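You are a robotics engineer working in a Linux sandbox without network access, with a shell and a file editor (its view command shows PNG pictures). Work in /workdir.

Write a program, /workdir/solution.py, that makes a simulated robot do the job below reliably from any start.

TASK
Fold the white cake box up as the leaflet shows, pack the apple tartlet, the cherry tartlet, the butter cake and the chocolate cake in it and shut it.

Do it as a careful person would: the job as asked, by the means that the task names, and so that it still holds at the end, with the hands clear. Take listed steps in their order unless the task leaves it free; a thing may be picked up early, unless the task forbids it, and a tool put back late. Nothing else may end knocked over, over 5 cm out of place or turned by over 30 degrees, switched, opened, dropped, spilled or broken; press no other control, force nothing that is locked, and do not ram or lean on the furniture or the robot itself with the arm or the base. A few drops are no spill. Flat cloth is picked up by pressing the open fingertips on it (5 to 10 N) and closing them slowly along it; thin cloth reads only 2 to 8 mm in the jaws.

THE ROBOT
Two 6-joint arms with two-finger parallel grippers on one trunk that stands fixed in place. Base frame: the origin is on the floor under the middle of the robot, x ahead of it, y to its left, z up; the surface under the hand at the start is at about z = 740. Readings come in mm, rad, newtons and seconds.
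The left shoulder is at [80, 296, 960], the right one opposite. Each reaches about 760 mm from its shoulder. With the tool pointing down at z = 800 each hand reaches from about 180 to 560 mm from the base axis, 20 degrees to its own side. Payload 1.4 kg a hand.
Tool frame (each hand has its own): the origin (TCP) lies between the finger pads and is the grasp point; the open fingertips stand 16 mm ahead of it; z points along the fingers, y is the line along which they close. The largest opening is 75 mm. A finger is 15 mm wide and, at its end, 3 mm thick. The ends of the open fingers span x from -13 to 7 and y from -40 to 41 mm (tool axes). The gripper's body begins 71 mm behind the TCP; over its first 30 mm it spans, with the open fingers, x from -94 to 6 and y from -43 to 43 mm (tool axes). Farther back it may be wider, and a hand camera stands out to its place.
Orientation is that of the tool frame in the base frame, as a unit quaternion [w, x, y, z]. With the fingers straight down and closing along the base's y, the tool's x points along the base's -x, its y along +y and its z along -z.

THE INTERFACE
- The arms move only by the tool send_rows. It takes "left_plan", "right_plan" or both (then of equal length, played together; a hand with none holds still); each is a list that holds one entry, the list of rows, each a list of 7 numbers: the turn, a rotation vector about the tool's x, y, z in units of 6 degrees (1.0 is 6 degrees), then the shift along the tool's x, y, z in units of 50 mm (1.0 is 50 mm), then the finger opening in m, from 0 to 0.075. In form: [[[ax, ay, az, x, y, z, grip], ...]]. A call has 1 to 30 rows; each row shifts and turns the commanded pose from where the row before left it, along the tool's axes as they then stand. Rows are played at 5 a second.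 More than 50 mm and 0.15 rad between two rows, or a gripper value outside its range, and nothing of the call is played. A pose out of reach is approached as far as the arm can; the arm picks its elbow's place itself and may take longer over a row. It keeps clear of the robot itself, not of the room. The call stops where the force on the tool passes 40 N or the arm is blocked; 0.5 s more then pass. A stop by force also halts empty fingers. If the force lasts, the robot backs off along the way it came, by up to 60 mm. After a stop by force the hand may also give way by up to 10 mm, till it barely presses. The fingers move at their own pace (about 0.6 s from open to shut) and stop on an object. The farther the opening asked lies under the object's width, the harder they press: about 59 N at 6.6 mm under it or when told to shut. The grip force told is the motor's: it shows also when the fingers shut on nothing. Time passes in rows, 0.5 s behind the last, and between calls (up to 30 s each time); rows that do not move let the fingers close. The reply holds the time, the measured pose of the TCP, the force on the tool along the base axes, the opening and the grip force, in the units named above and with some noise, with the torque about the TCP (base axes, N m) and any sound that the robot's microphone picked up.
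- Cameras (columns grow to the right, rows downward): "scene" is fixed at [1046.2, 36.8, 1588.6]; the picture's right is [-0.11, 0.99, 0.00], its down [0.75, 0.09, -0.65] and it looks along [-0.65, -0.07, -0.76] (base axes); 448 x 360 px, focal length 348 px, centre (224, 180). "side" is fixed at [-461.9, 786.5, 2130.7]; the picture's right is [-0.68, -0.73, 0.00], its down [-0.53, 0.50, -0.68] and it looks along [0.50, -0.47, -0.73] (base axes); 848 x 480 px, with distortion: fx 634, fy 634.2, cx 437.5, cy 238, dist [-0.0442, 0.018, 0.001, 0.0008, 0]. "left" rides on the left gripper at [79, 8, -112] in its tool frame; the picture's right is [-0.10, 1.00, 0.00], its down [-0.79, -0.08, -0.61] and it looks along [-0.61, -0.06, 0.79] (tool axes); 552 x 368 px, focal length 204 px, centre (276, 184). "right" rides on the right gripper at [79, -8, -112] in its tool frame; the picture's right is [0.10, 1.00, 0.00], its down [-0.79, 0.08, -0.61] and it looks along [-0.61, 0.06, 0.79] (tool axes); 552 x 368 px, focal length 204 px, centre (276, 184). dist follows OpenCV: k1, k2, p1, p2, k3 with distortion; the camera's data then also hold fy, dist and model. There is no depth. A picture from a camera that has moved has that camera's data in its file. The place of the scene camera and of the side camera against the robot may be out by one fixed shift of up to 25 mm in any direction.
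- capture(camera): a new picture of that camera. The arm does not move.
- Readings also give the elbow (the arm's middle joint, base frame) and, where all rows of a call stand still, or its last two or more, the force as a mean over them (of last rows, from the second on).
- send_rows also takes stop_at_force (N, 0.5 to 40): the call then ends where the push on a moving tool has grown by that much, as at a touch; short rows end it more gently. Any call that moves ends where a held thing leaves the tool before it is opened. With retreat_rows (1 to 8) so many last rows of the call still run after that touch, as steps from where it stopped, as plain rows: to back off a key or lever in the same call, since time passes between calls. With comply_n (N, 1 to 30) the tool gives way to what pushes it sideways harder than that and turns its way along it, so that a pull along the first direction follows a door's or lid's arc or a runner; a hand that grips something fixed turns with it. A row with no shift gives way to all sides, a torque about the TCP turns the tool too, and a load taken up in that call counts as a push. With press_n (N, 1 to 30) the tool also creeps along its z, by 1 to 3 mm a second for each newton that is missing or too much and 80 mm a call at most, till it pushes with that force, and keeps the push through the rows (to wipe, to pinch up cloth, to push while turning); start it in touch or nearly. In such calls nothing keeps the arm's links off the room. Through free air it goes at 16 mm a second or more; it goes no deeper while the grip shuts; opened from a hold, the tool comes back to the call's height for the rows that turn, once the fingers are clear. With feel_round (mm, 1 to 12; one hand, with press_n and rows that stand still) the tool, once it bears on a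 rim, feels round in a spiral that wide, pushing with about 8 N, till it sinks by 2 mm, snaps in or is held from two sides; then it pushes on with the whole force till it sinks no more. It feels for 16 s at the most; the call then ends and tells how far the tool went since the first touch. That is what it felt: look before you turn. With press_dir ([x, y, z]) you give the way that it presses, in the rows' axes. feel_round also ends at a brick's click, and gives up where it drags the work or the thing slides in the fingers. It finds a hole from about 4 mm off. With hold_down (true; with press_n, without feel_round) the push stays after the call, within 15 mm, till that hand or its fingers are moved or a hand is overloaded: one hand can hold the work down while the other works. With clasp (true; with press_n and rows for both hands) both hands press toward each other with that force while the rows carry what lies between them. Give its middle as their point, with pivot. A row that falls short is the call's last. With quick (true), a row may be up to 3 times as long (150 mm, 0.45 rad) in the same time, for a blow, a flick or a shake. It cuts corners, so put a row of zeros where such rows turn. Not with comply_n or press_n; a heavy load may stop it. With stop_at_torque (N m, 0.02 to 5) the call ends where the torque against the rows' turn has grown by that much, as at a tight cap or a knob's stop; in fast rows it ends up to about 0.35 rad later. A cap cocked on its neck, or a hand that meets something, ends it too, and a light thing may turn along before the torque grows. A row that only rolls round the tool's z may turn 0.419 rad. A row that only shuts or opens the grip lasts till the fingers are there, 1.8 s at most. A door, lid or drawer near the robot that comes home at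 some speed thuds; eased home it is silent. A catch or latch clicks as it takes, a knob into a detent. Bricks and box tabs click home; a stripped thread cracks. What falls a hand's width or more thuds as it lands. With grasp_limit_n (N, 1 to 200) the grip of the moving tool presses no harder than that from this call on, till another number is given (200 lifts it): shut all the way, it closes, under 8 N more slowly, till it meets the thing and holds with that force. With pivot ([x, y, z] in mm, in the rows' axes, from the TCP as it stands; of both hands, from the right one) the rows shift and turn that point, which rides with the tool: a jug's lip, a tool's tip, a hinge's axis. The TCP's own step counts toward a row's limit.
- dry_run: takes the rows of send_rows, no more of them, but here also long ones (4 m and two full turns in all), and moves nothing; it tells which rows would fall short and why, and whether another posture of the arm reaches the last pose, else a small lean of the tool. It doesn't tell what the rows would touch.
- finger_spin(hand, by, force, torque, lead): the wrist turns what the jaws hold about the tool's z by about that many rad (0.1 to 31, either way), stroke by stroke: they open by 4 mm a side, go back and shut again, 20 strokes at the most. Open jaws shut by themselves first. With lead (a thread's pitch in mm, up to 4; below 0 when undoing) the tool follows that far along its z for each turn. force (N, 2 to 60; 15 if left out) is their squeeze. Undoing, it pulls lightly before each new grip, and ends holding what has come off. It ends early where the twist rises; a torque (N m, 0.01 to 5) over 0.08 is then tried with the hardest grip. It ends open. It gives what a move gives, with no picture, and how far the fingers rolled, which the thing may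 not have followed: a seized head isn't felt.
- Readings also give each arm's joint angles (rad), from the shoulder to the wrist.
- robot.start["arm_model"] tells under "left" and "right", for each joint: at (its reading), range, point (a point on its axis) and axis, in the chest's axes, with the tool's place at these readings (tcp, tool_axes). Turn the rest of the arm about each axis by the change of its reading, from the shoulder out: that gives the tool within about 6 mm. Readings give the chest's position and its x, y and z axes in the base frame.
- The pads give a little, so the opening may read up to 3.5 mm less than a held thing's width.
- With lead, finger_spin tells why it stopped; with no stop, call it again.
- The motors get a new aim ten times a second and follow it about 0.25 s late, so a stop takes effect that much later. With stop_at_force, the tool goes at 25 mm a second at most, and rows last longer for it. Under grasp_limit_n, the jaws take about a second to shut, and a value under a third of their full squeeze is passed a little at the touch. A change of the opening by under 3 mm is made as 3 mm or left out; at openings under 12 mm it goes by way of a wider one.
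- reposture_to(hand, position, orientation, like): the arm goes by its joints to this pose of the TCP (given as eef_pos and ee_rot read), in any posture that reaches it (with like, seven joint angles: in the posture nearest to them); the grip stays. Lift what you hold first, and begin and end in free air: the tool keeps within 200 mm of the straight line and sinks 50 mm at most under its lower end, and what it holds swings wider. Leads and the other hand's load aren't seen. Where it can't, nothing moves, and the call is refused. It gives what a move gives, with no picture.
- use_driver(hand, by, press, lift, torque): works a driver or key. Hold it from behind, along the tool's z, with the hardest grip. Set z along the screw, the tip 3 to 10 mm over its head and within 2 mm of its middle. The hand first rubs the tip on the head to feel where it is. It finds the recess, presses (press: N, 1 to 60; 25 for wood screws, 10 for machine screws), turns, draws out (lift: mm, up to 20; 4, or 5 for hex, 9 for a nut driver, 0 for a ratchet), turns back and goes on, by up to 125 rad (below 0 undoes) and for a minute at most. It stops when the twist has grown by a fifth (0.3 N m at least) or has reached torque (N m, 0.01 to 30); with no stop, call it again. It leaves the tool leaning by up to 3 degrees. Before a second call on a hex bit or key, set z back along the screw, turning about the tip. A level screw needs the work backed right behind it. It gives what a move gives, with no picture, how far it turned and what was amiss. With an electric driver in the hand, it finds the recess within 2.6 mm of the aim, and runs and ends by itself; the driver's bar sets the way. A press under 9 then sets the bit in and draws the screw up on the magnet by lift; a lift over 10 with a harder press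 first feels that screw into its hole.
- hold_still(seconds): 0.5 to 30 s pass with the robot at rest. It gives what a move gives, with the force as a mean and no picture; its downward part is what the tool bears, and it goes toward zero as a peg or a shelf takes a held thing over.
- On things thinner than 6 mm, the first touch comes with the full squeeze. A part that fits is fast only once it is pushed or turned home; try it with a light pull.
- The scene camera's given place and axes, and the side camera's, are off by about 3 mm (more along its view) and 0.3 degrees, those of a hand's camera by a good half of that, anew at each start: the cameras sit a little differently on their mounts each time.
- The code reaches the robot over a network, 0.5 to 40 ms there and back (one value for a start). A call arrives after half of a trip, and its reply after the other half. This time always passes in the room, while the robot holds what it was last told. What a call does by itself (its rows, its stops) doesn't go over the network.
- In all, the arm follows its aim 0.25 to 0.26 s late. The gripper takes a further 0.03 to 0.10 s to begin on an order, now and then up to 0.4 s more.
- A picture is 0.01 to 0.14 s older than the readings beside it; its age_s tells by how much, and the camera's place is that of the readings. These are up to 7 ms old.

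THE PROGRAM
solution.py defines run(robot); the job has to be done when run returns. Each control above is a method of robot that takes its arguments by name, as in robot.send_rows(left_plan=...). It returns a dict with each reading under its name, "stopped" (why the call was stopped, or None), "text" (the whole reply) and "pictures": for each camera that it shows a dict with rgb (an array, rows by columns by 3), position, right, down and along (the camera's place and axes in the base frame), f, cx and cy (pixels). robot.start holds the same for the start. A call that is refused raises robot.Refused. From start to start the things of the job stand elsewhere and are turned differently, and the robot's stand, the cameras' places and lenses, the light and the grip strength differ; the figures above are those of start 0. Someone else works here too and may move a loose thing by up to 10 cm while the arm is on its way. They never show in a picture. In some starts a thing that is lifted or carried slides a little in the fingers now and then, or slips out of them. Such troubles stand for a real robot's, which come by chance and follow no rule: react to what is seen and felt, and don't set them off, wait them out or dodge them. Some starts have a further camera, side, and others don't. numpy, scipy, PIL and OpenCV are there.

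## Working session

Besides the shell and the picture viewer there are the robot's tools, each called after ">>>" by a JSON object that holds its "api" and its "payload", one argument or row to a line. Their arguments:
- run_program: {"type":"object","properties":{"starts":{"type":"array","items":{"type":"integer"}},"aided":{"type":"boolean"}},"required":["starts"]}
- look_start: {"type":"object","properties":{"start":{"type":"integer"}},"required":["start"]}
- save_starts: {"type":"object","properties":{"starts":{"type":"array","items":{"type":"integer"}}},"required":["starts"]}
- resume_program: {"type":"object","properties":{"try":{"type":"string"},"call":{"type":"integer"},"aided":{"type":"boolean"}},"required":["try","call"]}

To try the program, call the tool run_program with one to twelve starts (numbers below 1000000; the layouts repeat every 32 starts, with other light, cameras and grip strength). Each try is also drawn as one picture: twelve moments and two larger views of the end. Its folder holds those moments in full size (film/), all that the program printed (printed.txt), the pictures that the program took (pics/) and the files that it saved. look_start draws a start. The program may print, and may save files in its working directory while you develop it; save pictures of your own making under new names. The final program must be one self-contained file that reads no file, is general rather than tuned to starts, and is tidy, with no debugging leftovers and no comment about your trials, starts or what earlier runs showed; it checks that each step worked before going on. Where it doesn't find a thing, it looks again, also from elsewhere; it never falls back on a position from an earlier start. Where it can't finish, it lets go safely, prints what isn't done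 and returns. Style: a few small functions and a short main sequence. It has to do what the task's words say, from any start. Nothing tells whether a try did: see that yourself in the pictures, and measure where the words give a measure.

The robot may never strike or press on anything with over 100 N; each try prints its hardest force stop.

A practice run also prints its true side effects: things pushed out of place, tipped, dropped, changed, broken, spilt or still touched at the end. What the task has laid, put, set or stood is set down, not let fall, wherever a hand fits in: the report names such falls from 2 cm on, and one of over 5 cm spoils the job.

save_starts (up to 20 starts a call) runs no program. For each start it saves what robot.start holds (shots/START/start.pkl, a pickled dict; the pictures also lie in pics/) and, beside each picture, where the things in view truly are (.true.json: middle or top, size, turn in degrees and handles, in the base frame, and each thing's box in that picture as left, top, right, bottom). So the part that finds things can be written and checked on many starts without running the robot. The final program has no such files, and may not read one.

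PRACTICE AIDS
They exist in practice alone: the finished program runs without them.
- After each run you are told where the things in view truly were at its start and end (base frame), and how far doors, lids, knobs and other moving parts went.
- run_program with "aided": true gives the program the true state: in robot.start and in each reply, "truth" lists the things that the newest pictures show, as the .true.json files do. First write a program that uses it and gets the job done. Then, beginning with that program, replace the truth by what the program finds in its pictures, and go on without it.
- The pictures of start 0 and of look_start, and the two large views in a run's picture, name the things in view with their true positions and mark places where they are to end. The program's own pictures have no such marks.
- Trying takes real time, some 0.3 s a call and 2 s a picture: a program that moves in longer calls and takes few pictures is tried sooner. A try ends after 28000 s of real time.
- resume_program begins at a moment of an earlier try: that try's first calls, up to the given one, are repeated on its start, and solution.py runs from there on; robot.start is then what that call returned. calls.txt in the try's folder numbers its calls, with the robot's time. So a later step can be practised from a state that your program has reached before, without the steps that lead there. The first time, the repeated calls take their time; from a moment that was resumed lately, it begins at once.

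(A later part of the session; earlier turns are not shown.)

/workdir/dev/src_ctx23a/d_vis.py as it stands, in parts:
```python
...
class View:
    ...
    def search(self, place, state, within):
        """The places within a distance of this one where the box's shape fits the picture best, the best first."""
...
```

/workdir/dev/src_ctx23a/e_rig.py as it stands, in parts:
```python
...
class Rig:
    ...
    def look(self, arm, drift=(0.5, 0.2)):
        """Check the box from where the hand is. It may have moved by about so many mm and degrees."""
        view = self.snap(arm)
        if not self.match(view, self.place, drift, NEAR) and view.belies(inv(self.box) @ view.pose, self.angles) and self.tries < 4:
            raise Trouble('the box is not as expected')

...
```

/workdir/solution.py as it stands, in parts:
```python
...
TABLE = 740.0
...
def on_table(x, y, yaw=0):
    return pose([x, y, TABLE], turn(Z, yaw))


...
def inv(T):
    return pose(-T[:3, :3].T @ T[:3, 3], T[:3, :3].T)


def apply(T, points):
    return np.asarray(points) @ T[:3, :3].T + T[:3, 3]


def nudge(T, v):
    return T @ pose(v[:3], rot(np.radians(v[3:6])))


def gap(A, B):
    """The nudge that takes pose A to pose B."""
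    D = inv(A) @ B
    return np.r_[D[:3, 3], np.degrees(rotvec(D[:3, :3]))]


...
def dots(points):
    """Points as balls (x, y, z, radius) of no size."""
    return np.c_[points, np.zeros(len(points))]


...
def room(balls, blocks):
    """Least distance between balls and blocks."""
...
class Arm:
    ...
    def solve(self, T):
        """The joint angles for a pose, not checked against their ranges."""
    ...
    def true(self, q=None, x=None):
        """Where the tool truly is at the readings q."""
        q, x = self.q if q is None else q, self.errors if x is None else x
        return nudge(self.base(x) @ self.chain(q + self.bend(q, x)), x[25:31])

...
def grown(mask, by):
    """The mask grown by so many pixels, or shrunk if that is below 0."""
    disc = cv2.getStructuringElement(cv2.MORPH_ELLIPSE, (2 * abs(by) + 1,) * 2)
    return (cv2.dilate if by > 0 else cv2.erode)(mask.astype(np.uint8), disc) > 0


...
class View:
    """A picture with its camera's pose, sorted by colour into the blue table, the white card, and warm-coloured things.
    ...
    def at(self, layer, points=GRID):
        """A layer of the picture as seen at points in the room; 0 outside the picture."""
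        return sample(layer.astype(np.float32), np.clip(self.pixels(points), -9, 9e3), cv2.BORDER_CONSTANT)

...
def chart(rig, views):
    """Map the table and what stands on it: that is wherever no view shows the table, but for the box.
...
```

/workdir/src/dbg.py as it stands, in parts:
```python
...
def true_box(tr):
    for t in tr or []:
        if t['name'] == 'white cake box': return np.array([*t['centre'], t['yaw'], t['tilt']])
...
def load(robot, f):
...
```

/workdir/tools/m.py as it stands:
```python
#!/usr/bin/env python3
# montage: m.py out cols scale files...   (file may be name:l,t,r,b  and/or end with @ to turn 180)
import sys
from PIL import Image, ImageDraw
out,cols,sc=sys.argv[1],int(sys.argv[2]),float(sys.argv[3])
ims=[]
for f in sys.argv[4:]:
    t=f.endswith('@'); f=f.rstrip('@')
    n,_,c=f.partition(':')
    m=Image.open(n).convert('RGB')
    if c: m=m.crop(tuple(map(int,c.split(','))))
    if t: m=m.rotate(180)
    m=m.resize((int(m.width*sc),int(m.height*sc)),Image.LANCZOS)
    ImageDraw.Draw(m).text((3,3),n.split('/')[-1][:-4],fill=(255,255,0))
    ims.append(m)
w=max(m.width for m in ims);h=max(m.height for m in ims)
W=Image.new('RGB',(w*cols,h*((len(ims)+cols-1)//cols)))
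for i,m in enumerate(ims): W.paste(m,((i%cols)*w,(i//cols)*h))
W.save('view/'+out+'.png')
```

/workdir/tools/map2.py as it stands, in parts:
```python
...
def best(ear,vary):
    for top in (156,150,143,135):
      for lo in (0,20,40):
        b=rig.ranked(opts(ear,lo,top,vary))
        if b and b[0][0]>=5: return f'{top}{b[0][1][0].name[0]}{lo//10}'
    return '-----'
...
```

```bash
cd /workdir; ls runs/090_start5038 | head -8; ls runs/090_start5038/film; grep -a "^STEP\|^plan\|^survey\|TROUBLE\|moved off" runs/090_start5038/log.txt | cut -c1-150; python3 - <<'E'
import glob, pickle, re
import numpy as np
prev=None
for f in sorted(glob.glob('/workdir/runs/090_start5038/look*.pkl'), key=lambda f:int(re.findall(r'look(\d+)',f)[0])):
    d=pickle.load(open(f,'rb'))
    for t in d['truth'] or []:
        if t['name']=='tartlet board':
            c=(round(t['centre'][0]),round(t['centre'][1]),round(t['yaw']))
            if c!=prev: print(f[-11:],c); prev=c
            last=f
E
```

```text
023.pkl
044.pkl
063.pkl
089.pkl
120.pkl
139.pkl
170.pkl
189.pkl
00_0s.png
01_46s.png
02_88s.png
03_142s.png
04_205s.png
05_297s.png
06_466s.png
07_658s.png
08_865s.png
09_1016s.png
10_1197s.png
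11_1391s.png
survey [428.3 168.7 -73.3] [416. 178. 741. -73.   0.] low 2 tall 3
STEP pry right side 53.2
plan pry up the right side ('left', 2.0) ('right', np.float64(1.1))
STEP pry left side 105.0
plan pry up the left side ('right', 7.5) ('left', np.float64(0.0))
STEP bend right side 145.2
plan bend the right side ('right', 9.5) ('left', np.float64(1.1))
STEP bend left side 211.2
plan bend the left side ('left', 6.8) ('right', np.float64(6.9))
STEP tuck right front ear 298.1
plan fold the right front ear ('right', np.float64(6.2)) ('left', np.float64(1.0))
STEP tuck right back ear 338.1
plan move [421. 155. -78.] [ 400.   50. -100.]
 150 moved off [ 2.5 -1.9 -3.6] [-0.3 -0.6  0.2] F [-0.4 -0.1 -1.3] w 33.9 0.0 oF [ 0.1 -0.3  0. ] | [399.  67. 742. -97.   0.] lfe=-3.2 ls=83.2 rbe=-
plan fold the right back ear ('right', np.float64(3.8)) ('left', np.float64(1.0))
STEP tuck left front ear 407.0
plan fold the left front ear ('left', np.float64(6.2)) ('right', np.float64(1.8))
STEP tuck left back ear 449.4
plan move [ 401.   60. -100.] [400.  25. -80.]
 199 moved off [ 0.  -0.4 -1.6] [0.1 0.1 0.3] F [-0.5  2.   0.1] w 33.9 0.3 oF [0.7 0.4 0.6] | [398.  38. 742. -78.   0.] lfe=91.7 ls=83.5 rbe=89.0 rf
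plan fold the left back ear ('left', np.float64(3.8)) ('right', np.float64(1.0))
STEP tip_forward front 510.1
plan move [402.  30. -79.] [480.  50. -80.]
 228 moved off [-2.2 -1.9 -3.8] [-0.3  0.6 -0.2] F [-0.6 -1.  -1.3] w 34.2 0.0 oF [-0.9 -0.5  0.7] | [473.  64. 742. -78.   0.] lbe=89.2 lfe=91.7 ls=8
plan tip the box onto the front ('right', np.float64(0.0)) ('left', np.float64(8.3))
STEP close_front tabs 583.1
plan roll the front wall over ('right', 7.5) ('left', np.float64(6.0))
plan press the tabs home ('left', 0.0)
STEP pry right wing 691.8
plan move [465.  52. -81.] [340.  25. -90.]
 310 moved off [ 2.4 -0.5 -2.5] [-0.  -0.1  0.1] F [ 0.   0.  -1.1] w 33.9 0.1 oF [ 0.2  1.  -0.3] | [343.  33. 742. -88.   0.] fro=89.4 inn=89.6 lfe=
plan pry up the right wing ('left', 7.5) ('right', np.float64(5.1))
STEP pry left wing 764.2
plan pry up the left wing ('right', 7.5) ('left', np.float64(1.0))
STEP bend right wing 803.8
plan bend the right wing ('right', 8.5) ('left', np.float64(3.9))
STEP bend left wing 873.7
plan move [340.  20. -89.] [300.  25. -90.]
 386 moved off [ 0.7 -0.6 -3. ] [-0.3  0.   0.2] F [-0.6  0.4 -1.7] w 34.2 0.1 oF [0.5 0.5 0.7] | [300.  31. 742. -88.   0.] fro=89.4 inn=89.6 lbe=88.
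plan bend the left wing ('left', 2.0) ('right', np.float64(6.6))
STEP fold_flap flap 943.1
plan move [305.  23. -92.] [380.  50. -20.]
 420 moved off [ 0.9  0.8 -4.5] [ 0.1 -0.2  0.1] F [ 1.3  0.5 -1.1] w 34.2 0.1 oF [ 1.4  1.1 -0.1] | [378.  56. 741. -19.   0.] fro=89.4 inn=89.6 lfe=
plan move [383.  45. -20.] [400.  25. -10.]
 432 moved off [ 0.3  0.1 -1.8] [-0.   0.1  0.4] F [ 2.4  2.  -0.9] w 33.9 0.0 oF [-0.2 -0.5 -0.2] | [399.  36. 742.  -9.   0.] fro=89.4 inn=89.6 lfe=
plan fold the flap ('left', 0.0) ('right', 0.0)
survey [400.1  16.5 -10.9] [400.  28. 741.  -9.   0.] low 2 tall 3
STEP pack cakes 1077.1
plan pack the cakes
plan pack left [379. 382. 766.] [-39.  33.  22.] lean 0.0
plan pack left [323. 438. 766.] [-35. -23.  23.] lean 20.0
plan pack right [ 401. -217.  766.] [32. 27. 23.] lean 20.0
plan pack right [ 429. -137.  766.] [ 33. -32.  22.] lean 10.0
STEP shut lid 1281.3
plan shut the lid ('left', 4.0) ('right', 2.5)
survey [395.4  14.8 -11.2] [400.  27. 741.  -9.   0.] low 2 tall 3
look005.pkl (366, 414, 62)
look463.pkl (337, 422, 49)
```

```bash
cd /workdir; cat src/g_plan.py
```

```text
STRADDLE = 34.0
KEEPS = 0.59  # The part of its greatest bend that a crease keeps.
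DOUBLE = 'front', 'top', 'inner', 'right front ear', 'left front ear'


def facing(normal, along, lean, flip):
    """A tool orientation that closes along normal and points along the other direction, leaned round normal."""
    y = flip * unit(normal)
    z = turn(unit(normal), lean) @ unit(along - y * (y @ along))
    return np.c_[np.cross(y, z), y, z]


def first(ranking):
    return ranking[0][1] if ranking else None


def steer(rig, arm, rows, **options):
    """Play rows of a pose and a push, both in the box's frame, and perhaps an opening."""
    poses, pushes, *widths = zip(*rows)
    rig.move(arm, [rig.box @ T for T in poses], *widths, push=np.array(pushes) @ rig.box[:3, :3].T, **options)


def pressing(rig, spots, force, option):
    """Ways for the other hand's shut fingers to hold the box down on the table at one of the spots,
    well away from what the option raises."""
    arm, blocks = rig.other(option[0]), np.unique(np.vstack([station[2][0] for station in option[2][::2]]), axis=0)
    wide, now = blocks.copy(), rig.scene()
    wide[np.abs(wide[:, 2, 2]) < 0.97, :, 4] += 7
    scene, places = (blocks, wide), apply(rig.box, np.c_[spots, np.full(len(spots), 3)])
    turns = [(lean, arm.leaning(places.mean(0), lean, yaw, way)) for lean, step in ((0, 45), (20, 45), (35, 45), (44, 15))
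             for way in (0, -35, 35, -75, 75)[:1 + lean] for yaw in range(-90, 91, step)]
    leans, poses = map(np.array, zip(*((lean, tool_at(place + 5 * abs(R[2, 0]) * Z, R)) for place in places for lean, R in turns)))
    for lean, T, able in zip(leans, poses, np.minimum(force, arm.strength(arm.joints(poses), -Z))):
        if able > 0.75 * force and rig.inland(apply(T, TIP)) > 8:
            stations = [(pose(45 * Z) @ T, 0, now), (pose(6 * Z) @ T, 0, scene, -able * Z)]
            yield arm, np.interp(lean, (0, 35, 44), (0, 1.75, 6)) + force - able, stations, inv(rig.box) @ T, able


def best_pair(rig, options, holds, least, misfit=lambda option, hold: 0):
    """The best option for one hand that leaves room for one of the holds of the other, and that hold."""
    best, top, known, swept = None, -np.inf, {}, {}
    for score, option in rig.ranked(options, least=least)[:16]:
        arm, own = option[0], rig.swept(option)
        if arm not in known:
            known[arm] = rig.ranked((hold for hold in holds(option) if hold[0] is not arm), least=least)
        for other, hold in known[arm]:
            bound, cost = min(score, other - option[1]) - misfit(option, hold), option[1] + hold[1] + misfit(option, hold)
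            if bound > top + 1:
                if id(hold) not in swept:
                    swept[id(hold)] = rig.swept(hold)
                balls, sent = swept[id(hold)]
                margin = apart(balls, own[0]) - 15
                if margin >= least and min(bound, margin - cost) > top and apart(sent, own[1]) > 18:
                    best, top = (option, hold), min(bound, margin - cost)
    return best


def let_go(rig):
    """Lift the hand that holds the box down, as far as the other arm leaves room."""
    arm, rig.holder = rig.holder, None
    if arm:
        rig.go(arm, arm.true(arm.aim))
        with contextlib.suppress(Trouble):
            rig.go(arm, pose(45 * Z) @ arm.true(arm.aim))


def held_down(rig, what, ways, spots, force, wishes, states=(), crease=NO_PUSH):
    """Pick one of the ways to do a step, and let the other hand hold the box down at one of the spots.
    A push square to a crease would turn the box unless the hold is in line with it."""
    holds = functools.partial(pressing, rig, spots, force)
    misfit = lambda *pair: abs(np.subtract(*(apply(way[2][-1][0], TIP) for way in pair)) @ rig.box[:3, :3] @ crease) / 6
    option, (holder, _, _, G, force) = arrange(rig, what, lambda least: best_pair(rig, ways(), holds, least, misfit), wishes, states)
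    rig.make_room(option[0])
    rig.travel(holder, pose(45 * Z) @ rig.box @ G, 0)
    rig.look(holder)
    rig.holder = holder
    steer(rig, holder, [(pose(up * Z) @ G, NO_PUSH) for up in (35, 25, 16, 9, 4, 1, 0)]
          + [(G, -part * force * Z) for part in (0.1, 0.25, 0.45, 0.6, 0.7)])
    # The rest of the push is welcome, but the robot may not allow it.
    if not rig.play({holder: [(holder.aim, 0, -part * force * Z) for part in (0.85, 1)]}) and rig.reply['stopped']:
        raise Trouble('the hold gave way')
    return option


def pinching(rig, panel, spots, leans, states, now=None, width=STRADDLE):
    """Ways to pinch a panel and follow it through the states. Shutting the fingers twists it to the first of them."""
    now, words = now or rig.angles, panel.split()
    ahead, parts = abs(states[0].get(panel, 0) - now.get(panel, 0)), DOUBLE if panel == 'front' else [panel]
    mirror = [SIGN.get(words[0], 1), -1 if 'front' in words else 1, 1]
    picks = [states[k] for k in np.unique(np.linspace(0, len(states) - 1, 6).astype(int))]
    frames = [(panel_poses(rig.box, state)[panel], rig.scene(parts, **state)) for state in picks]
    now, scene = panel_poses(rig.box, now)[panel], rig.scene(parts, **now)
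    square_on, width = np.cross(PANELS[panel][2], Z), width + 0.5 * ahead
    for spot, lean, flip in itertools.product(spots, leans, (1, -1)):
        spot = np.r_[spot, 0][:3] * mirror
        G = tool_at(spot, facing(Z, square_on, lean, flip))
        T = tool_at(apply(now, spot), (frames[0][0] @ G)[:3, :3])
        stations = [(backed(T, by), width, scene) for by in (45, 0)] + [(P @ G, 3, scene) for P, scene in frames]
        for arm in rig.arms:
            yield arm, ahead / 8, stations, panel, G, states


def pinch(rig, grasp, look=True):
    """Come up to a panel, look where it is, and shut the fingers on it."""
    arm, _, stations, panel, G, states = grasp
    rig.travel(arm, *stations[0][:2])
    if look:
        rig.look(arm)
    spot = apply(panel_poses(rig.box, rig.angles)[panel] @ G, TIP)
    twisted = {**rig.angles, panel: max(rig.angles.get(panel, 0), states[0].get(panel, 0))}
    end = panel_poses(rig.box, twisted)[panel] @ G
    T = tool_at(spot, end[:3, :3])
    shut = line(T, end, 6)
    rig.move(arm, line(arm.true(arm.aim), backed(T, 35)) + line(backed(T, 35), T, 8))
    rig.move(arm, shut + shut[-1:] * 3, np.r_[np.linspace(arm.grip, 14, len(shut)), 0, 0, 0]); peek(rig, 'pinched', arm)
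    if arm.width < 1:
        # In shade an ear may not show, so the other end of its range is tried next.
        if 'ear' in panel and rig.angles[panel] < 20:
            rig.expect({panel: -35 * (rig.angles[panel] > -15)}, 8)
        raise Trouble(f'missed the {panel}')
    rig.angles, arm.bite = twisted, inv(panel_poses(rig.box, twisted)[panel]) @ arm.true()


def follow(rig, grasp, *stops, push=NO_PUSH, helper=None):
    """Take the pinched panel through the stops. A push given as a number is square to the lid."""
    states = sweep(rig.angles, *stops)
    frames = [panel_poses(rig.box, state) for state in states]
    push = np.array([push * F['lid'][:3, 2] for F in frames]) if np.isscalar(push) else push
    rig.together({way[0]: ([F[way[3]] @ way[4] for F in frames], None, force)
                  for way, force in ((grasp, push), (helper, -0.5 * push - 2 * Z)) if way})
    rig.angles = states[-1]


def carried(rig, grasp):
    """Update the box's place and pitch from where the hand that pinches it has got to."""
    arm, _, _, panel, _, _ = grasp
    poses = panel_poses(rig.box, rig.angles)
    floor = arm.true() @ inv(arm.bite) @ inv(poses[panel]) @ poses['floor']
    yaw = np.degrees(np.arctan2(floor[1, 0], floor[0, 0]))
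    rig.place = np.r_[(apply(floor, -74 * Y) + turn(Z, yaw) @ (74 * Y))[:2], rig.place[2] + wrap(yaw - rig.place[2])]
    pitched = {'pitch': np.degrees(np.arcsin(floor[2, 1]))} if rig.angles.get('pitch') else {}
    rig.angles = {name: a for name, a in rig.angles.items() if name not in MOVES} | pitched


def release(rig, arm, width=STRADDLE):
    T = arm.true(arm.aim)
    rig.move(arm, [T] * 2 + line(T, backed(T, 45)), width)


PLACES = np.array(list(itertools.product(range(280, 561, 20), range(-200, 201, 25), range(-180, 180, 10))), float)


def stretched(places):
    """Places (x, y, yaw) as points that lie as far apart as the box has to move between them."""
    x, y, yaw = np.transpose(places)
    return np.c_[x, y, 130 * np.cos(np.radians(yaw)), 130 * np.sin(np.radians(yaw))]


def contour(state):
    """Points along the rims of all panels, as balls in the box's frame."""
    return dots(np.vstack([apply(T, RIMS[name][0][::3]) for name, T in panel_poses(np.eye(4), state).items()]))


def free(rig, places, least):
    """At which places the blank lies well on the table and clear of the things round it.
    Near its own place it may be as close to them as now."""
    balls, things, places = contour(rig.angles), [*STAND, *rig.tall, *rig.low], np.r_[[rig.place], places]
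    gaps = np.array([min(room(moved(on_table(*place), balls), things), rig.inland(place) - 45) for place in places])
    return (gaps > np.minimum(least, gaps[0] - 2 + 0.1 * cdist(stretched(places), stretched(places[:1]))[:, 0]))[1:]


def handles(rig):
    return [side for side in SIDES if rig.angles.get(side, 0) > 60]


def way_to(rig, wishes, good):
    """A chain of free places back to the box's own from one that is good, if there is one near those wished for or their mirror images."""
    places = PLACES if handles(rig) else np.unique(PLACES * (1, 1, 0), axis=0) + (0, 0, rig.place[2])
    places = np.r_[[rig.place], places[free(rig, places, 12)]]
    points, wishes = stretched(places), stretched(wishes + [(x, -y, -180 - yaw) for x, y, yaw in wishes])
    far, before = dijkstra(KDTree(points).sparse_distance_matrix(KDTree(points), 42), indices=0, return_predecessors=True)
    order = np.argsort(0.15 * far + cdist(points, wishes, 'seuclidean', V=(1, 3, 1, 1)).min(1))
    try:
        for k in [k for k in order if 0 < far[k] < np.inf][:400]:
            rig.place = places[k]
            if good():
                return places[list(itertools.takewhile(bool, itertools.accumulate(before, lambda k, _: before[k], initial=k)))]
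    finally:
        rig.place = places[0]
    return []


def shifted(rig, place):
    dx, dy = (inv(rig.box) @ on_table(*place))[:2, 3]
    return {'dx': dx, 'dy': dy, 'spin': wrap(place[2] - rig.place[2])}


def dragging(rig, states):
    """Ways to take a side along through the states and to let it go."""
    for side in handles(rig):
        for arm, cost, stations, *rest in pinching(rig, side, [(116, y) for y in (-35, 0, 35)], range(-40, 41, 10), states):
            yield arm, cost, stations + [(backed(stations[-1][0], 35), *stations[-1][1:])], *rest


def drag(rig, grasp, goal):
    pinch(rig, grasp)
    follow(rig, grasp, shifted(rig, goal))
    carried(rig, grasp)
    release(rig, grasp[0])
    rig.look(grasp[0], (4, 2)); peek(rig, 'moved', grasp[0])


def sliding(rig, states):
    """Ways for the open fingertips to lie on the middle of the flat blank while it goes through the states."""
    ends, scene = [apply(panel_poses(rig.box, state)['floor'], [0, 40, SKIN]) for state in (states[0], states[-1])], rig.scene(PANELS)
    for arm, lean, yaw in itertools.product(rig.arms, (0, 10, 20, 30, 40), (0, -30, 30)):
        R = arm.leaning(ends[0], lean, yaw, yaw)
        yield arm, lean / 10, [(tool_at(end + (up + 5 * abs(R[2, 0])) * Z, R), 70, scene) for end in ends for up in (45, 0)]


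def slide(rig, option, goal):
    arm, _, ((above, *_), (start, *_), (away, *_), (end, *_)) = option
    rig.travel(arm, above, 70)
    rig.look(arm)
    rig.go(arm, start, step=7)
    rig.move(arm, [start] * 4, push=np.outer((3, 6, 10, 14), -Z))
    rig.go(arm, end, push=5 * unit((end - start)[:3, 3]) - 14 * Z, step=5); peek(rig, 'slid', arm)
    rig.go(arm, end)
    rig.go(arm, away)
    rig.place = goal
    sight(rig, arm, (), [])


def shift(rig, chain):
    """Move the box straight to the first place of the chain that it can be brought to. Returns the places before that."""
    ways, move = (dragging, drag) if handles(rig) else (sliding, slide)
    for n, goal in enumerate(chain):
        states = sweep(rig.angles, shifted(rig, goal))
        between = np.linspace(rig.place, np.r_[goal[:2], rig.place[2] + states[-1]['spin']], len(states))
        if (n + 1 == len(chain) or free(rig, between, 6).all()) and (way := first(rig.ranked(ways(rig, states)))):
            log('plan move', rig.place.round(), goal)
            rig.make_room(rig.other(way[0]))
            move(rig, way, goal)
            return chain[:n]
    raise Trouble('no way to move the box')


def arrange(rig, what, plan, wishes, states=()):
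    """The plan for a step, after moving the box if there is none where it is now, or no room for the states that it goes through.
    A plan is asked for with the least margin that it must have."""
    swept = np.vstack([NO_LOAD] + [contour({**rig.angles, **state}) for state in states[::3]])
    roomy = lambda least: room(moved(rig.box, swept[swept[:, 2] > 20]), [*STAND, *rig.tall]) > 10 + 2 * least
    for now, there in ((0, 2), (-2, 4), (-3, 0), (-4, -2), (-6, -2)):
        if found := roomy(now) and plan(now):
            log('plan', what, *[(o[0].name, round(o[1], 1)) for o in ([found] if isinstance(found[0], Arm) else found) if len(o) > 3])
            return found
        chain = way_to(rig, wishes, lambda: roomy(there) and plan(there))
        while len(chain):
            chain = shift(rig, chain)
    raise Trouble(f'no way to {what}')
```

```bash
cd /workdir; python3 tools/m.py a 3 0.6 runs/090_start5038/film/0[0-8]*.png; python3 - <<'E'
import glob, pickle, re
prev=None
fs=[f for f in glob.glob('/workdir/runs/090_start5038/*.pkl') if re.search(r'(look|cake)\d+',f)]
for f in sorted(fs, key=lambda f:int(re.findall(r'(\d+)\.pkl',f)[0])):
    d=pickle.load(open(f,'rb'))
    for t in d['truth'] or []:
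        if t['name'] in('tartlet board','apple tartlet'):
            print(f[-11:],t['name'],(round(t['centre'][0]),round(t['centre'][1]),round(t['yaw'])))
E
```

```text
look005.pkl apple tartlet (404, 394, 62)
look005.pkl tartlet board (366, 414, 62)
look007.pkl apple tartlet (404, 394, 62)
look009.pkl apple tartlet (404, 394, 62)
look011.pkl apple tartlet (404, 394, 62)
look011.pkl tartlet board (366, 414, 62)
look015.pkl apple tartlet (404, 394, 62)
look017.pkl apple tartlet (404, 394, 62)
look019.pkl apple tartlet (404, 394, 62)
look021.pkl apple tartlet (404, 394, 62)
look021.pkl tartlet board (366, 414, 62)
look027.pkl apple tartlet (404, 394, 62)
look027.pkl tartlet board (366, 414, 62)
look031.pkl apple tartlet (404, 394, 62)
look031.pkl tartlet board (366, 414, 62)
look044.pkl apple tartlet (404, 394, 62)
look046.pkl apple tartlet (404, 394, 62)
look046.pkl tartlet board (366, 414, 62)
look051.pkl apple tartlet (404, 394, 62)
look051.pkl tartlet board (366, 414, 62)
look063.pkl apple tartlet (404, 394, 62)
look067.pkl apple tartlet (404, 394, 62)
look072.pkl apple tartlet (404, 394, 62)
look089.pkl apple tartlet (404, 394, 62)
look094.pkl apple tartlet (404, 394, 62)
look098.pkl apple tartlet (404, 394, 62)
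look098.pkl tartlet board (366, 414, 62)
look115.pkl apple tartlet (404, 394, 62)
look120.pkl apple tartlet (404, 394, 62)
look122.pkl apple tartlet (404, 394, 62)
look127.pkl apple tartlet (404, 394, 62)
look139.pkl apple tartlet (404, 394, 62)
look143.pkl apple tartlet (404, 394, 62)
look143.pkl tartlet board (366, 414, 62)
look149.pkl apple tartlet (404, 394, 62)
look153.pkl apple tartlet (404, 394, 62)
look158.pkl apple tartlet (404, 394, 62)
look170.pkl apple tartlet (404, 394, 62)
look173.pkl apple tartlet (404, 394, 62)
look177.pkl apple tartlet (404, 394, 62)
look189.pkl apple tartlet (404, 394, 62)
look192.pkl apple tartlet (404, 394, 62)
look198.pkl apple tartlet (404, 394, 62)
look201.pkl apple tartlet (404, 394, 62)
look201.pkl tartlet board (366, 414, 62)
look206.pkl apple tartlet (404, 394, 62)
look218.pkl apple tartlet (404, 394, 62)
look221.pkl apple tartlet (404, 394, 62)
look227.pkl apple tartlet (404, 394, 62)
look231.pkl apple tartlet (404, 394, 62)
look236.pkl apple tartlet (404, 394, 62)
look251.pkl apple tartlet (404, 394, 62)
look251.pkl tartlet board (366, 414, 62)
look255.pkl apple tartlet (404, 394, 62)
look259.pkl apple tartlet (404, 394, 62)
look288.pkl apple tartlet (404, 394, 62)
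look292.pkl apple tartlet (404, 394, 62)
look298.pkl apple tartlet (404, 394, 62)
look303.pkl apple tartlet (404, 394, 62)
look309.pkl apple tartlet (404, 394, 62)
look313.pkl apple tartlet (404, 394, 62)
look313.pkl tartlet board (366, 414, 62)
look317.pkl apple tartlet (404, 394, 62)
look330.pkl apple tartlet (404, 394, 62)
look332.pkl apple tartlet (404, 394, 62)
look336.pkl apple tartlet (404, 394, 62)
look349.pkl apple tartlet (404, 394, 62)
look355.pkl apple tartlet (404, 394, 62)
look359.pkl apple tartlet (404, 394, 62)
look377.pkl apple tartlet (404, 394, 62)
look379.pkl apple tartlet (404, 394, 62)
look385.pkl apple tartlet (404, 394, 62)
look388.pkl apple tartlet (404, 394, 62)
look393.pkl apple tartlet (404, 394, 62)
look411.pkl apple tartlet (404, 394, 62)
look413.pkl apple tartlet (404, 394, 62)
look419.pkl apple tartlet (388, 402, 57)
look425.pkl apple tartlet (388, 402, 57)
look431.pkl apple tartlet (370, 394, 49)
look434.pkl apple tartlet (370, 394, 49)
look461.pkl apple tartlet (370, 394, 49)
look463.pkl apple tartlet (370, 394, 49)
look463.pkl tartlet board (337, 422, 49)
look468.pkl apple tartlet (370, 394, 49)
look470.pkl apple tartlet (370, 394, 49)
look470.pkl tartlet board (337, 422, 49)
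cake475.pkl apple tartlet (370, 394, 49)
cake478.pkl apple tartlet (370, 394, 49)
cake478.pkl tartlet board (337, 422, 49)
cake481.pkl apple tartlet (370, 394, 49)
cake481.pkl tartlet board (337, 422, 49)
cake485.pkl apple tartlet (370, 394, 49)
cake485.pkl tartlet board (337, 422, 49)
look495.pkl apple tartlet (370, 69, 26)
cake504.pkl apple tartlet (371, 68, 26)
cake504.pkl tartlet board (337, 422, 49)
look514.pkl apple tartlet (371, 68, 26)
cake524.pkl apple tartlet (371, 68, 26)
cake524.pkl tartlet board (337, 422, 49)
look533.pkl apple tartlet (371, 68, 26)
cake541.pkl apple tartlet (371, 68, 26)
cake541.pkl tartlet board (337, 422, 49)
look550.pkl apple tartlet (371, 68, 26)
cake560.pkl apple tartlet (371, 68, 26)
cake563.pkl apple tartlet (371, 68, 26)
cake563.pkl tartlet board (337, 422, 49)
cake566.pkl apple tartlet (371, 68, 26)
cake566.pkl tartlet board (337, 422, 49)
look568.pkl apple tartlet (371, 68, 26)
look584.pkl apple tartlet (371, 67, 26)
look586.pkl apple tartlet (371, 67, 26)
look613.pkl apple tartlet (371, 66, 26)
look616.pkl apple tartlet (371, 67, 26)
look628.pkl apple tartlet (371, 67, 26)
look630.pkl apple tartlet (371, 67, 26)
look630.pkl tartlet board (337, 422, 49)
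look635.pkl apple tartlet (371, 67, 26)
look637.pkl apple tartlet (371, 67, 26)
look637.pkl tartlet board (337, 422, 49)
```

View /workdir/view/a.png

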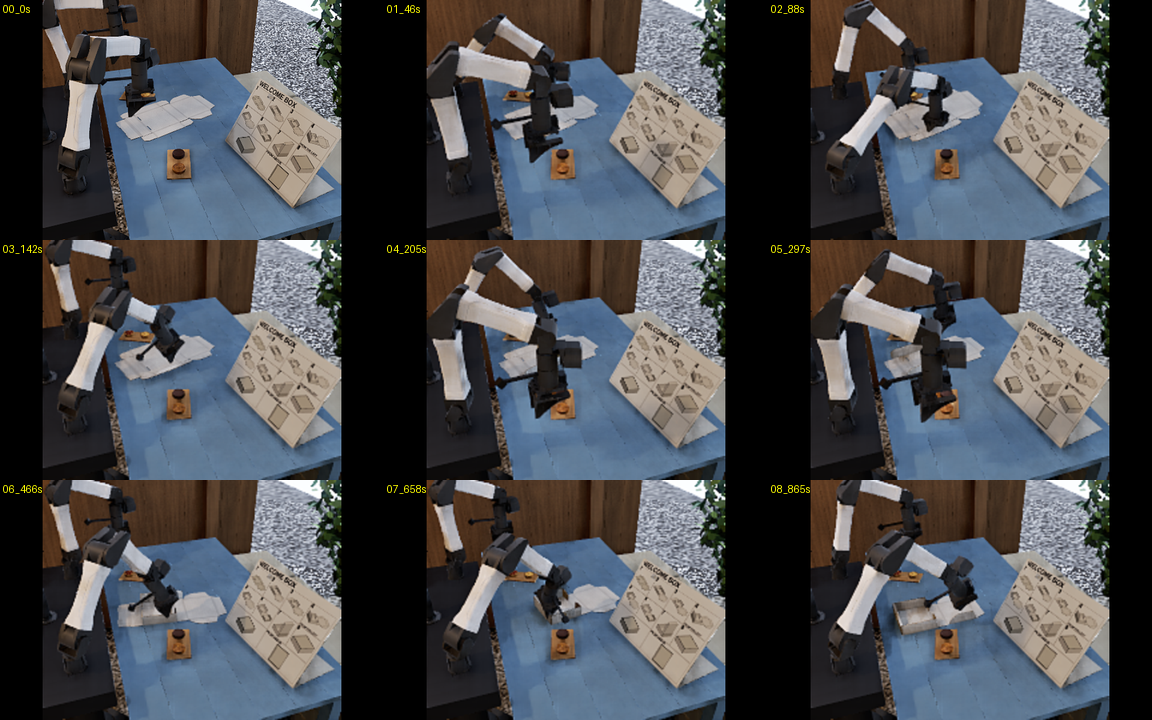

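```bash
cd /workdir; ls runs/090_start5038/views*; cat > /tmp/lowcheck.py <<'E'
import sys, pickle, glob, re, json
sys.path.insert(0,'/workdir')
import numpy as np, cv2
from solution import *
def corners(b):
    R, t, h = b[:, :3], b[:, 3], b[:, 4]
    return np.array([R.T @ (np.array([sx*h[0], sy*h[1], 0]) - t) for sx, sy in ((1,1),(1,-1),(-1,-1),(-1,1))])[:, :2]
def truth_boards(run):
    for f in sorted(glob.glob(f'{run}/look*.pkl'))[:12]:
        for t in pickle.load(open(f,'rb'))['truth'] or []:
            if t['name'].endswith('board'): yield t['name'], t
for run in sys.argv[1:]:
    marks = sorted(f for f in glob.glob(run + '/[0-9]*.pkl'))
    if not marks: continue
    d = pickle.load(open(marks[0], 'rb'))
    off = None
    out = []
    for name, t in dict(truth_boards(run)).items():
        T = on_table(*t['centre'][:2], t['yaw']); sx, sy = np.array(t['size'][:2]) / 2
        P = apply(T, [(a*sx, b*sy, 5) for a in (-1,0,1) for b in (-1,0,1)])
        out.append((name[:4], round(float(max(room(dots(p[None]), d['low']) for p in P)))))
    print(run[-9:], len(d['low']), out, [tuple((2*b[:2,4]).round()) for b in d['low']], t['size'] if out else '')
E
python3 /tmp/lowcheck.py runs/090_* runs/097_* | sed 's/np.float64//g'
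```

```text
runs/090_start5038/views023.pkl
runs/090_start5038/views472.pkl
runs/090_start5038/views639.pkl
start3316 3 [('tart', 10), ('cake', 34)] [((102.0), (71.0)), ((178.0), (86.0)), ((140.0), (96.0))] [90.0, 170.0, 8.0]
start5010 3 [('tart', 6), ('cake', 18)] [((101.0), (161.0)), ((150.0), (109.0)), ((164.0), (103.0))] [90.0, 170.0, 8.0]
start5018 2 [('tart', 18), ('cake', 2)] [((86.0), (171.0)), ((169.0), (101.0))] [90.0, 170.0, 8.0]
start5033 2 [('tart', 12), ('cake', -2)] [((181.0), (91.0)), ((180.0), (104.0))] [90.0, 170.0, 8.0]
start5038 2 [('cake', 12), ('tart', 30)] [((101.0), (137.0)), ((170.0), (77.0))] [90.0, 170.0, 8.0]
start5044 2 [('tart', 6), ('cake', 42)] [((178.0), (90.0)), ((98.0), (134.0))] [90.0, 170.0, 8.0]
start5045 2 [('cake', 3), ('tart', 17)] [((99.0), (155.0)), ((172.0), (103.0))] [90.0, 170.0, 8.0]
start5052 5 [('cake', 27), ('tart', 18)] [((158.0), (101.0)), ((46.0), (58.0)), ((126.0), (54.0)), ((85.0), (159.0)), ((190.0), (93.0))] [90.0, 170.0, 8.0]
start5061 2 [('cake', 9), ('tart', 15)] [((179.0), (68.0)), ((175.0), (96.0))] [90.0, 170.0, 8.0]
start5064 2 [('tart', 26), ('cake', 8)] [((144.0), (105.0)), ((162.0), (98.0))] [90.0, 170.0, 8.0]
start5078 2 [('tart', 9), ('cake', 2)] [((173.0), (95.0)), ((89.0), (181.0))] [90.0, 170.0, 8.0]
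start5086 4 [('cake', 4), ('tart', 9)] [((176.0), (99.0)), ((167.0), (101.0)), ((46.0), (77.0)), ((128.0), (330.0))] [90.0, 170.0, 8.0]
start5101 2 [('cake', 13), ('tart', 9)] [((89.0), (162.0)), ((174.0), (90.0))] [90.0, 170.0, 8.0]
start5110 2 [('tart', 5), ('cake', 2)] [((174.0), (98.0)), ((93.0), (182.0))] [90.0, 170.0, 8.0]
start5119 2 [('cake', 10), ('tart', 15)] [((91.0), (159.0)), ((162.0), (91.0))] [90.0, 170.0, 8.0]
start5128 2 [('tart', 38), ('cake', 8)] [((132.0), (101.0)), ((160.0), (97.0))] [90.0, 170.0, 8.0]
start5137 2 [('tart', -2), ('cake', 13)] [((105.0), (191.0)), ((85.0), (183.0))] [90.0, 170.0, 8.0]
start5146 2 [('tart', 22), ('cake', 4)] [((80.0), (178.0)), ((172.0), (101.0))] [90.0, 170.0, 8.0]
start5155 2 [('tart', 9), ('cake', 6)] [((176.0), (94.0)), ((89.0), (176.0))] [90.0, 170.0, 8.0]
start5164 2 [('tart', 8), ('cake', 1)] [((94.0), (171.0)), ((99.0), (173.0))] [90.0, 170.0, 8.0]
start5173 2 [('cake', 5), ('tart', 14)] [((96.0), (155.0)), ((171.0), (99.0))] [90.0, 170.0, 8.0]
start5182 3 [('cake', 3), ('tart', 10)] [((173.0), (99.0)), ((169.0), (99.0)), ((141.0), (275.0))] [90.0, 170.0, 8.0]
start5191 2 [('tart', 20), ('cake', 14)] [((175.0), (83.0)), ((157.0), (89.0))] [90.0, 170.0, 8.0]
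start5200 2 [('tart', 14), ('cake', 13)] [((89.0), (173.0)), ((158.0), (100.0))] [90.0, 170.0, 8.0]
```

```bash
cd /workdir; cat > tools/chartv.py <<'E'
"""chartv.py run_start...: each survey view's table mask over the grid, with true boards (green) and the chart (red) -> view/a.png"""
import sys, pickle, glob, re
sys.path.insert(0,'/workdir')
import numpy as np, cv2
from solution import *
def corners(b):
    R, t, h = b[:, :3], b[:, 3], b[:, 4]
    return np.array([R.T @ (np.array([sx*h[0], sy*h[1], 0]) - t) for sx, sy in ((1,1),(1,-1),(-1,-1),(-1,1))])[:, :2]
def truth_boards(run):
    return {t['name']: t for f in sorted(glob.glob(f'{run}/look*.pkl'))[:12] for t in pickle.load(open(f,'rb'))['truth'] or [] if t['name'].endswith('board')}
def views_of(run):
    d = pickle.load(open(sorted(glob.glob(run + '/views*.pkl'))[0], 'rb')); vs = []
    for pic, P in d['views']:
        v = View(pic); v.pose = P; vs.append(v)
    return d, vs
if __name__ == '__main__':
    rows = []
    for a in sys.argv[1:]:
        run, name = 'runs/' + a.split(':')[0], a.split(':')[1]
        d, vs = views_of(run); low = pickle.load(open(sorted(glob.glob(run + '/[0-9]*.pkl'))[0], 'rb'))['low']
        t = next(t for n, t in truth_boards(run).items() if n.startswith(name))
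        c = np.array(t['centre'][:2]); st = np.arange(-130, 130, 2.); G = np.stack(np.meshgrid(c[0] + st, c[1] + st, [TABLE]), -1)[:, :, 0]
        px = lambda P: np.int32((P[:, :2] - c + 130) / 2)
        row = []
        for v in vs:
            img = np.uint8(v.at(v.rgb, G).clip(0, 255)); tb = v.at(grown(grown(v.table, -1), 1), G) > 0.5
            img[tb] = img[tb] * 0.5 + (0, 0, 120)
            img = np.ascontiguousarray(img)
            cv2.polylines(img, [px(apply(on_table(*c, t['yaw']), [(45, 85, 0), (45, -85, 0), (-45, -85, 0), (-45, 85, 0)]))], True, (0, 255, 0))
            for b in low: cv2.polylines(img, [px(corners(b))], True, (255, 0, 0))
            row.append(img)
        rows.append(np.hstack(row + [0 * row[0]] * (10 - len(row))))
    cv2.imwrite('view/a.png', np.vstack(rows)[..., ::-1])
E
python3 tools/chartv.py 090_start5038:tart 090_start5044:cake 097_start5128:tart 090_start3316:cake 090_start5064:tart 097_start5146:tart
```

```text
(no output)
```

View /workdir/view/a.png

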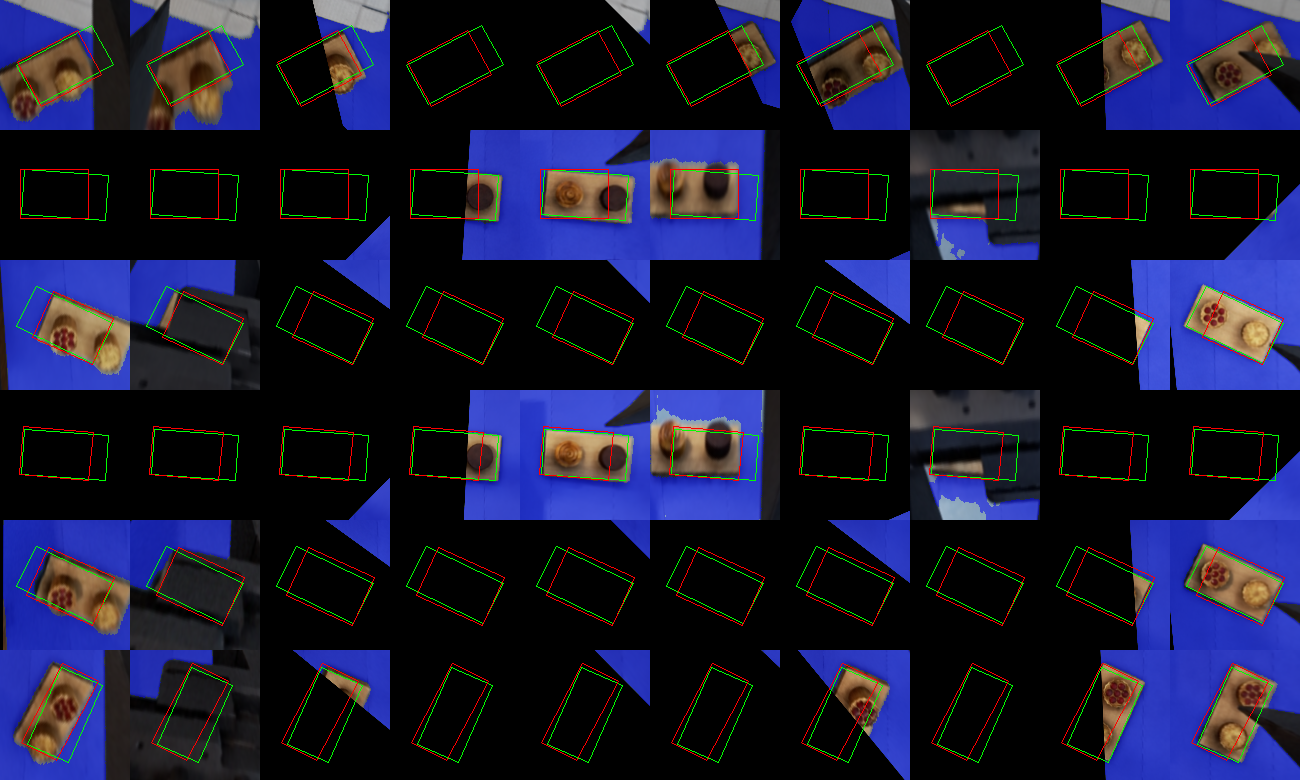

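```bash
cd /workdir; cat > tools/chart2.py <<'E'
"""chart2.py runs...: chart again with the views placed by the final calibration; how far true board corners lie outside the chart."""
import sys, pickle, glob, re
sys.path[:0] = ['/workdir', '/workdir/tools']
import numpy as np, cv2, solution as S
from solution import *
from chartv import truth_boards, views_of
def miss(rig, boards):
    return [round(float(max(room(dots(p[None]), rig.low) for p in apply(on_table(*t['centre'][:2], t['yaw']), [(a*45, b*85, 5) for a in (-1,0,1) for b in (-1,0,1)])))) for t in boards.values()]
def sizes(rig): return ' '.join('%dx%d' % tuple(sorted(2 * b[:2, 4])) for b in rig.low)
tot = []
for run in sys.argv[1:]:
    d, vs = views_of(run); boards = truth_boards(run)
    rig = S.load(None, sorted(glob.glob(run + '/[0-9]*.pkl'))[0][5:-4])
    line_ = f'{run[-9:]} {miss(rig, boards)} {sizes(rig)} tall {len(rig.tall)}'; a = miss(rig, boards)
    for v, (pic, P) in zip(vs, d['views']):
        read = View(pic).pose; best = None
        for arm in rig.arms:
            T = read @ inv(rig.eyes[arm].mount); q = arm.solve(T); arm.errors[25:] = 0
            new = nudge(arm.true(q) @ rig.eyes[arm].mount, arm.errors[19:25])
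            if best is None or np.abs(gap(new, P)).sum() < best[0]: best = np.abs(gap(new, P)).sum(), new, arm
        v.arm_ = best[2]; v.new = best[1]
    n = len(vs)
    for k, v in enumerate(vs):
        arm = rig.arms[k >= n // 2] if n == 10 else v.arm_
        T = View(d['views'][k][0]).pose @ inv(rig.eyes[arm].mount)
        v.pose = nudge(arm.true(arm.solve(T)) @ rig.eyes[arm].mount, arm.errors[19:25])
    rig.table, rig.tall, rig.low = None, [], []
    chart(rig, vs); tot.append((a, miss(rig, boards)))
    print(line_, '->', miss(rig, boards), sizes(rig), 'tall', len(rig.tall), n)
for k in (0, 1): x = np.concatenate([t[k] for t in tot]); print(x.mean(), np.sort(x)[-6:])
E
python3 tools/chart2.py runs/090_* runs/097_*
```

```text
start3316 [10, 34] 71x102 86x178 96x139 tall 7 -> [6, 1] 106x110 94x178 98x171 tall 9 10
start5010 [6, 18] 101x161 109x150 102x163 tall 6 -> [3, 18] 102x164 117x142 94x163 tall 6 10
start5018 [18, 2] 86x170 101x169 tall 5 -> [0, 2] 103x172 101x170 tall 3 10
start5033 [12, -2] 90x180 104x179 tall 4 -> [-2, -1] 102x185 105x176 tall 4 10
start5038 [12, 30] 100x136 77x170 tall 3 -> [11, 15] 102x150 78x169 tall 3 10
start5044 [6, 42] 90x178 98x134 tall 3 -> [6, -1] 94x178 99x173 tall 3 10
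start5045 [3, 17] 99x155 103x172 tall 4 -> [3, -2] 103x178 103x173 tall 3 10
start5052 [27, 18] 100x158 46x58 54x126 84x159 92x189 tall 2 -> [25, 14] 101x160 46x62 58x126 91x184 84x159 tall 3 10
start5061 [9, 15] 68x178 96x174 tall 4 -> [9, 14] 100x177 99x174 tall 4 10
start5064 [26, 8] 105x144 97x161 tall 3 -> [3, 6] 106x174 98x161 tall 3 10
start5078 [9, 2] 95x173 88x180 tall 10 -> [8, 2] 99x175 88x182 tall 10 10
start5086 [4, 9] 99x175 100x166 45x76 128x329 tall 5 -> [4, 9] 99x178 99x165 45x90 139x347 tall 4 10
start5101 [13, 9] 89x162 90x174 tall 2 -> [5, 4] 96x179 98x174 tall 2 10
start5110 [5, 2] 98x174 92x182 tall 7 -> [3, 1] 101x178 92x181 tall 7 10
start5119 [10, 15] 91x159 91x162 tall 6 -> [10, 4] 95x169 90x180 tall 2 10
start5128 [38, 8] 101x131 97x160 tall 3 -> [8, 8] 100x161 97x160 tall 2 10
start5137 [-2, 13] 104x190 85x182 tall 4 -> [0, 11] 103x184 86x182 tall 4 10
start5146 [22, 4] 80x178 101x172 tall 6 -> [-2, -1] 99x180 101x182 tall 4 10
start5155 [9, 6] 94x176 89x175 tall 2 -> [4, 7] 91x179 87x177 tall 2 10
start5164 [8, 1] 93x170 99x172 tall 2 -> [6, 2] 91x170 99x170 tall 2 10
start5173 [5, 14] 96x155 98x170 tall 2 -> [4, 4] 93x177 99x170 tall 2 10
start5182 [3, 10] 99x172 99x168 141x274 tall 5 -> [4, 9] 99x178 99x166 tall 8 10
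start5191 [20, 14] 82x174 89x157 tall 2 -> [7, 6] 90x172 87x169 tall 3 10
start5200 [14, 13] 89x172 100x158 tall 7 -> [8, 3] 100x176 104x179 tall 7 10
12.270833333333334 [26 27 30 34 38 42]
5.583333333333333 [11 14 14 15 18 25]
```

```bash
cd /workdir; python3 - <<'E'
import re
s=open('tools/chart2.py').read()
s=s.replace("apply(on_table(*t['centre'][:2], t['yaw']),","apply(rig.box @ inv(rig.tb) @ on_table(*t['centre'][:2], t['yaw']),")
s=s.replace("    line_ =","    tb = true_box(rig.truth) if true_box(rig.truth) is not None else next(b for f in sorted(glob.glob(run + '/look*.pkl')) for b in [true_box(pickle.load(open(f, 'rb'))['truth'])] if b is not None); rig.tb = on_table(*tb[[0, 1, 3]])\n    line_ =")
open('tools/chart2.py','w').write(s)
E
python3 tools/chart2.py runs/090_* runs/097_*
```

```text
start3316 [5, 28] 71x102 86x178 96x139 tall 7 -> [1, 4] 106x110 94x178 98x171 tall 9 10
start5010 [18, 9] 101x161 109x150 102x163 tall 6 -> [15, 9] 102x164 117x142 94x163 tall 6 10
start5018 [15, 2] 86x170 101x169 tall 5 -> [3, 2] 103x172 101x170 tall 3 10
start5033 [13, 4] 90x180 104x179 tall 4 -> [-5, 5] 102x185 105x176 tall 4 10
start5038 [24, 46] 100x136 77x170 tall 3 -> [23, 32] 102x150 78x169 tall 3 10
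start5044 [5, 38] 90x178 98x134 tall 3 -> [1, 3] 94x178 99x173 tall 3 10
start5045 [2, 24] 99x155 103x172 tall 4 -> [2, 1] 103x178 103x173 tall 3 10
start5052 [39, 14] 100x158 46x58 54x126 84x159 92x189 tall 2 -> [39, 15] 101x160 46x62 58x126 91x184 84x159 tall 3 10
start5061 [3, 26] 68x178 96x174 tall 4 -> [3, 3] 100x177 99x174 tall 4 10
start5064 [33, 16] 105x144 97x161 tall 3 -> [3, 16] 106x174 98x161 tall 3 10
start5078 [6, 8] 95x173 88x180 tall 10 -> [5, 6] 99x175 88x182 tall 10 10
start5086 [5, 5] 99x175 100x166 45x76 128x329 tall 5 -> [5, 2] 99x178 99x165 45x90 139x347 tall 4 10
start5101 [9, 14] 89x162 90x174 tall 2 -> [2, 0] 96x179 98x174 tall 2 10
start5110 [6, 4] 98x174 92x182 tall 7 -> [1, 3] 101x178 92x181 tall 7 10
start5119 [10, 14] 91x159 91x162 tall 6 -> [2, 3] 95x169 90x180 tall 2 10
start5128 [45, 18] 101x131 97x160 tall 3 -> [16, 18] 100x161 97x160 tall 2 10
start5137 [0, 20] 104x190 85x182 tall 4 -> [1, 18] 103x184 86x182 tall 4 10
start5146 [17, 12] 80x178 101x172 tall 6 -> [-2, -1] 99x180 101x182 tall 4 10
start5155 [10, 6] 94x176 89x175 tall 2 -> [6, 4] 91x179 87x177 tall 2 10
start5164 [1, 8] 93x170 99x172 tall 2 -> [3, 9] 91x170 99x170 tall 2 10
start5173 [2, 21] 96x155 98x170 tall 2 -> [0, 7] 93x177 99x170 tall 2 10
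start5182 [7, 6] 99x172 99x168 141x274 tall 5 -> [7, 1] 99x178 99x166 tall 8 10
start5191 [30, 8] 82x174 89x157 tall 2 -> [9, 7] 90x172 87x169 tall 3 10
start5200 [8, 13] 89x172 100x158 tall 7 -> [1, 3] 100x176 104x179 tall 7 10
14.104166666666666 [30 33 38 39 45 46]
6.479166666666667 [16 18 18 23 32 39]
```

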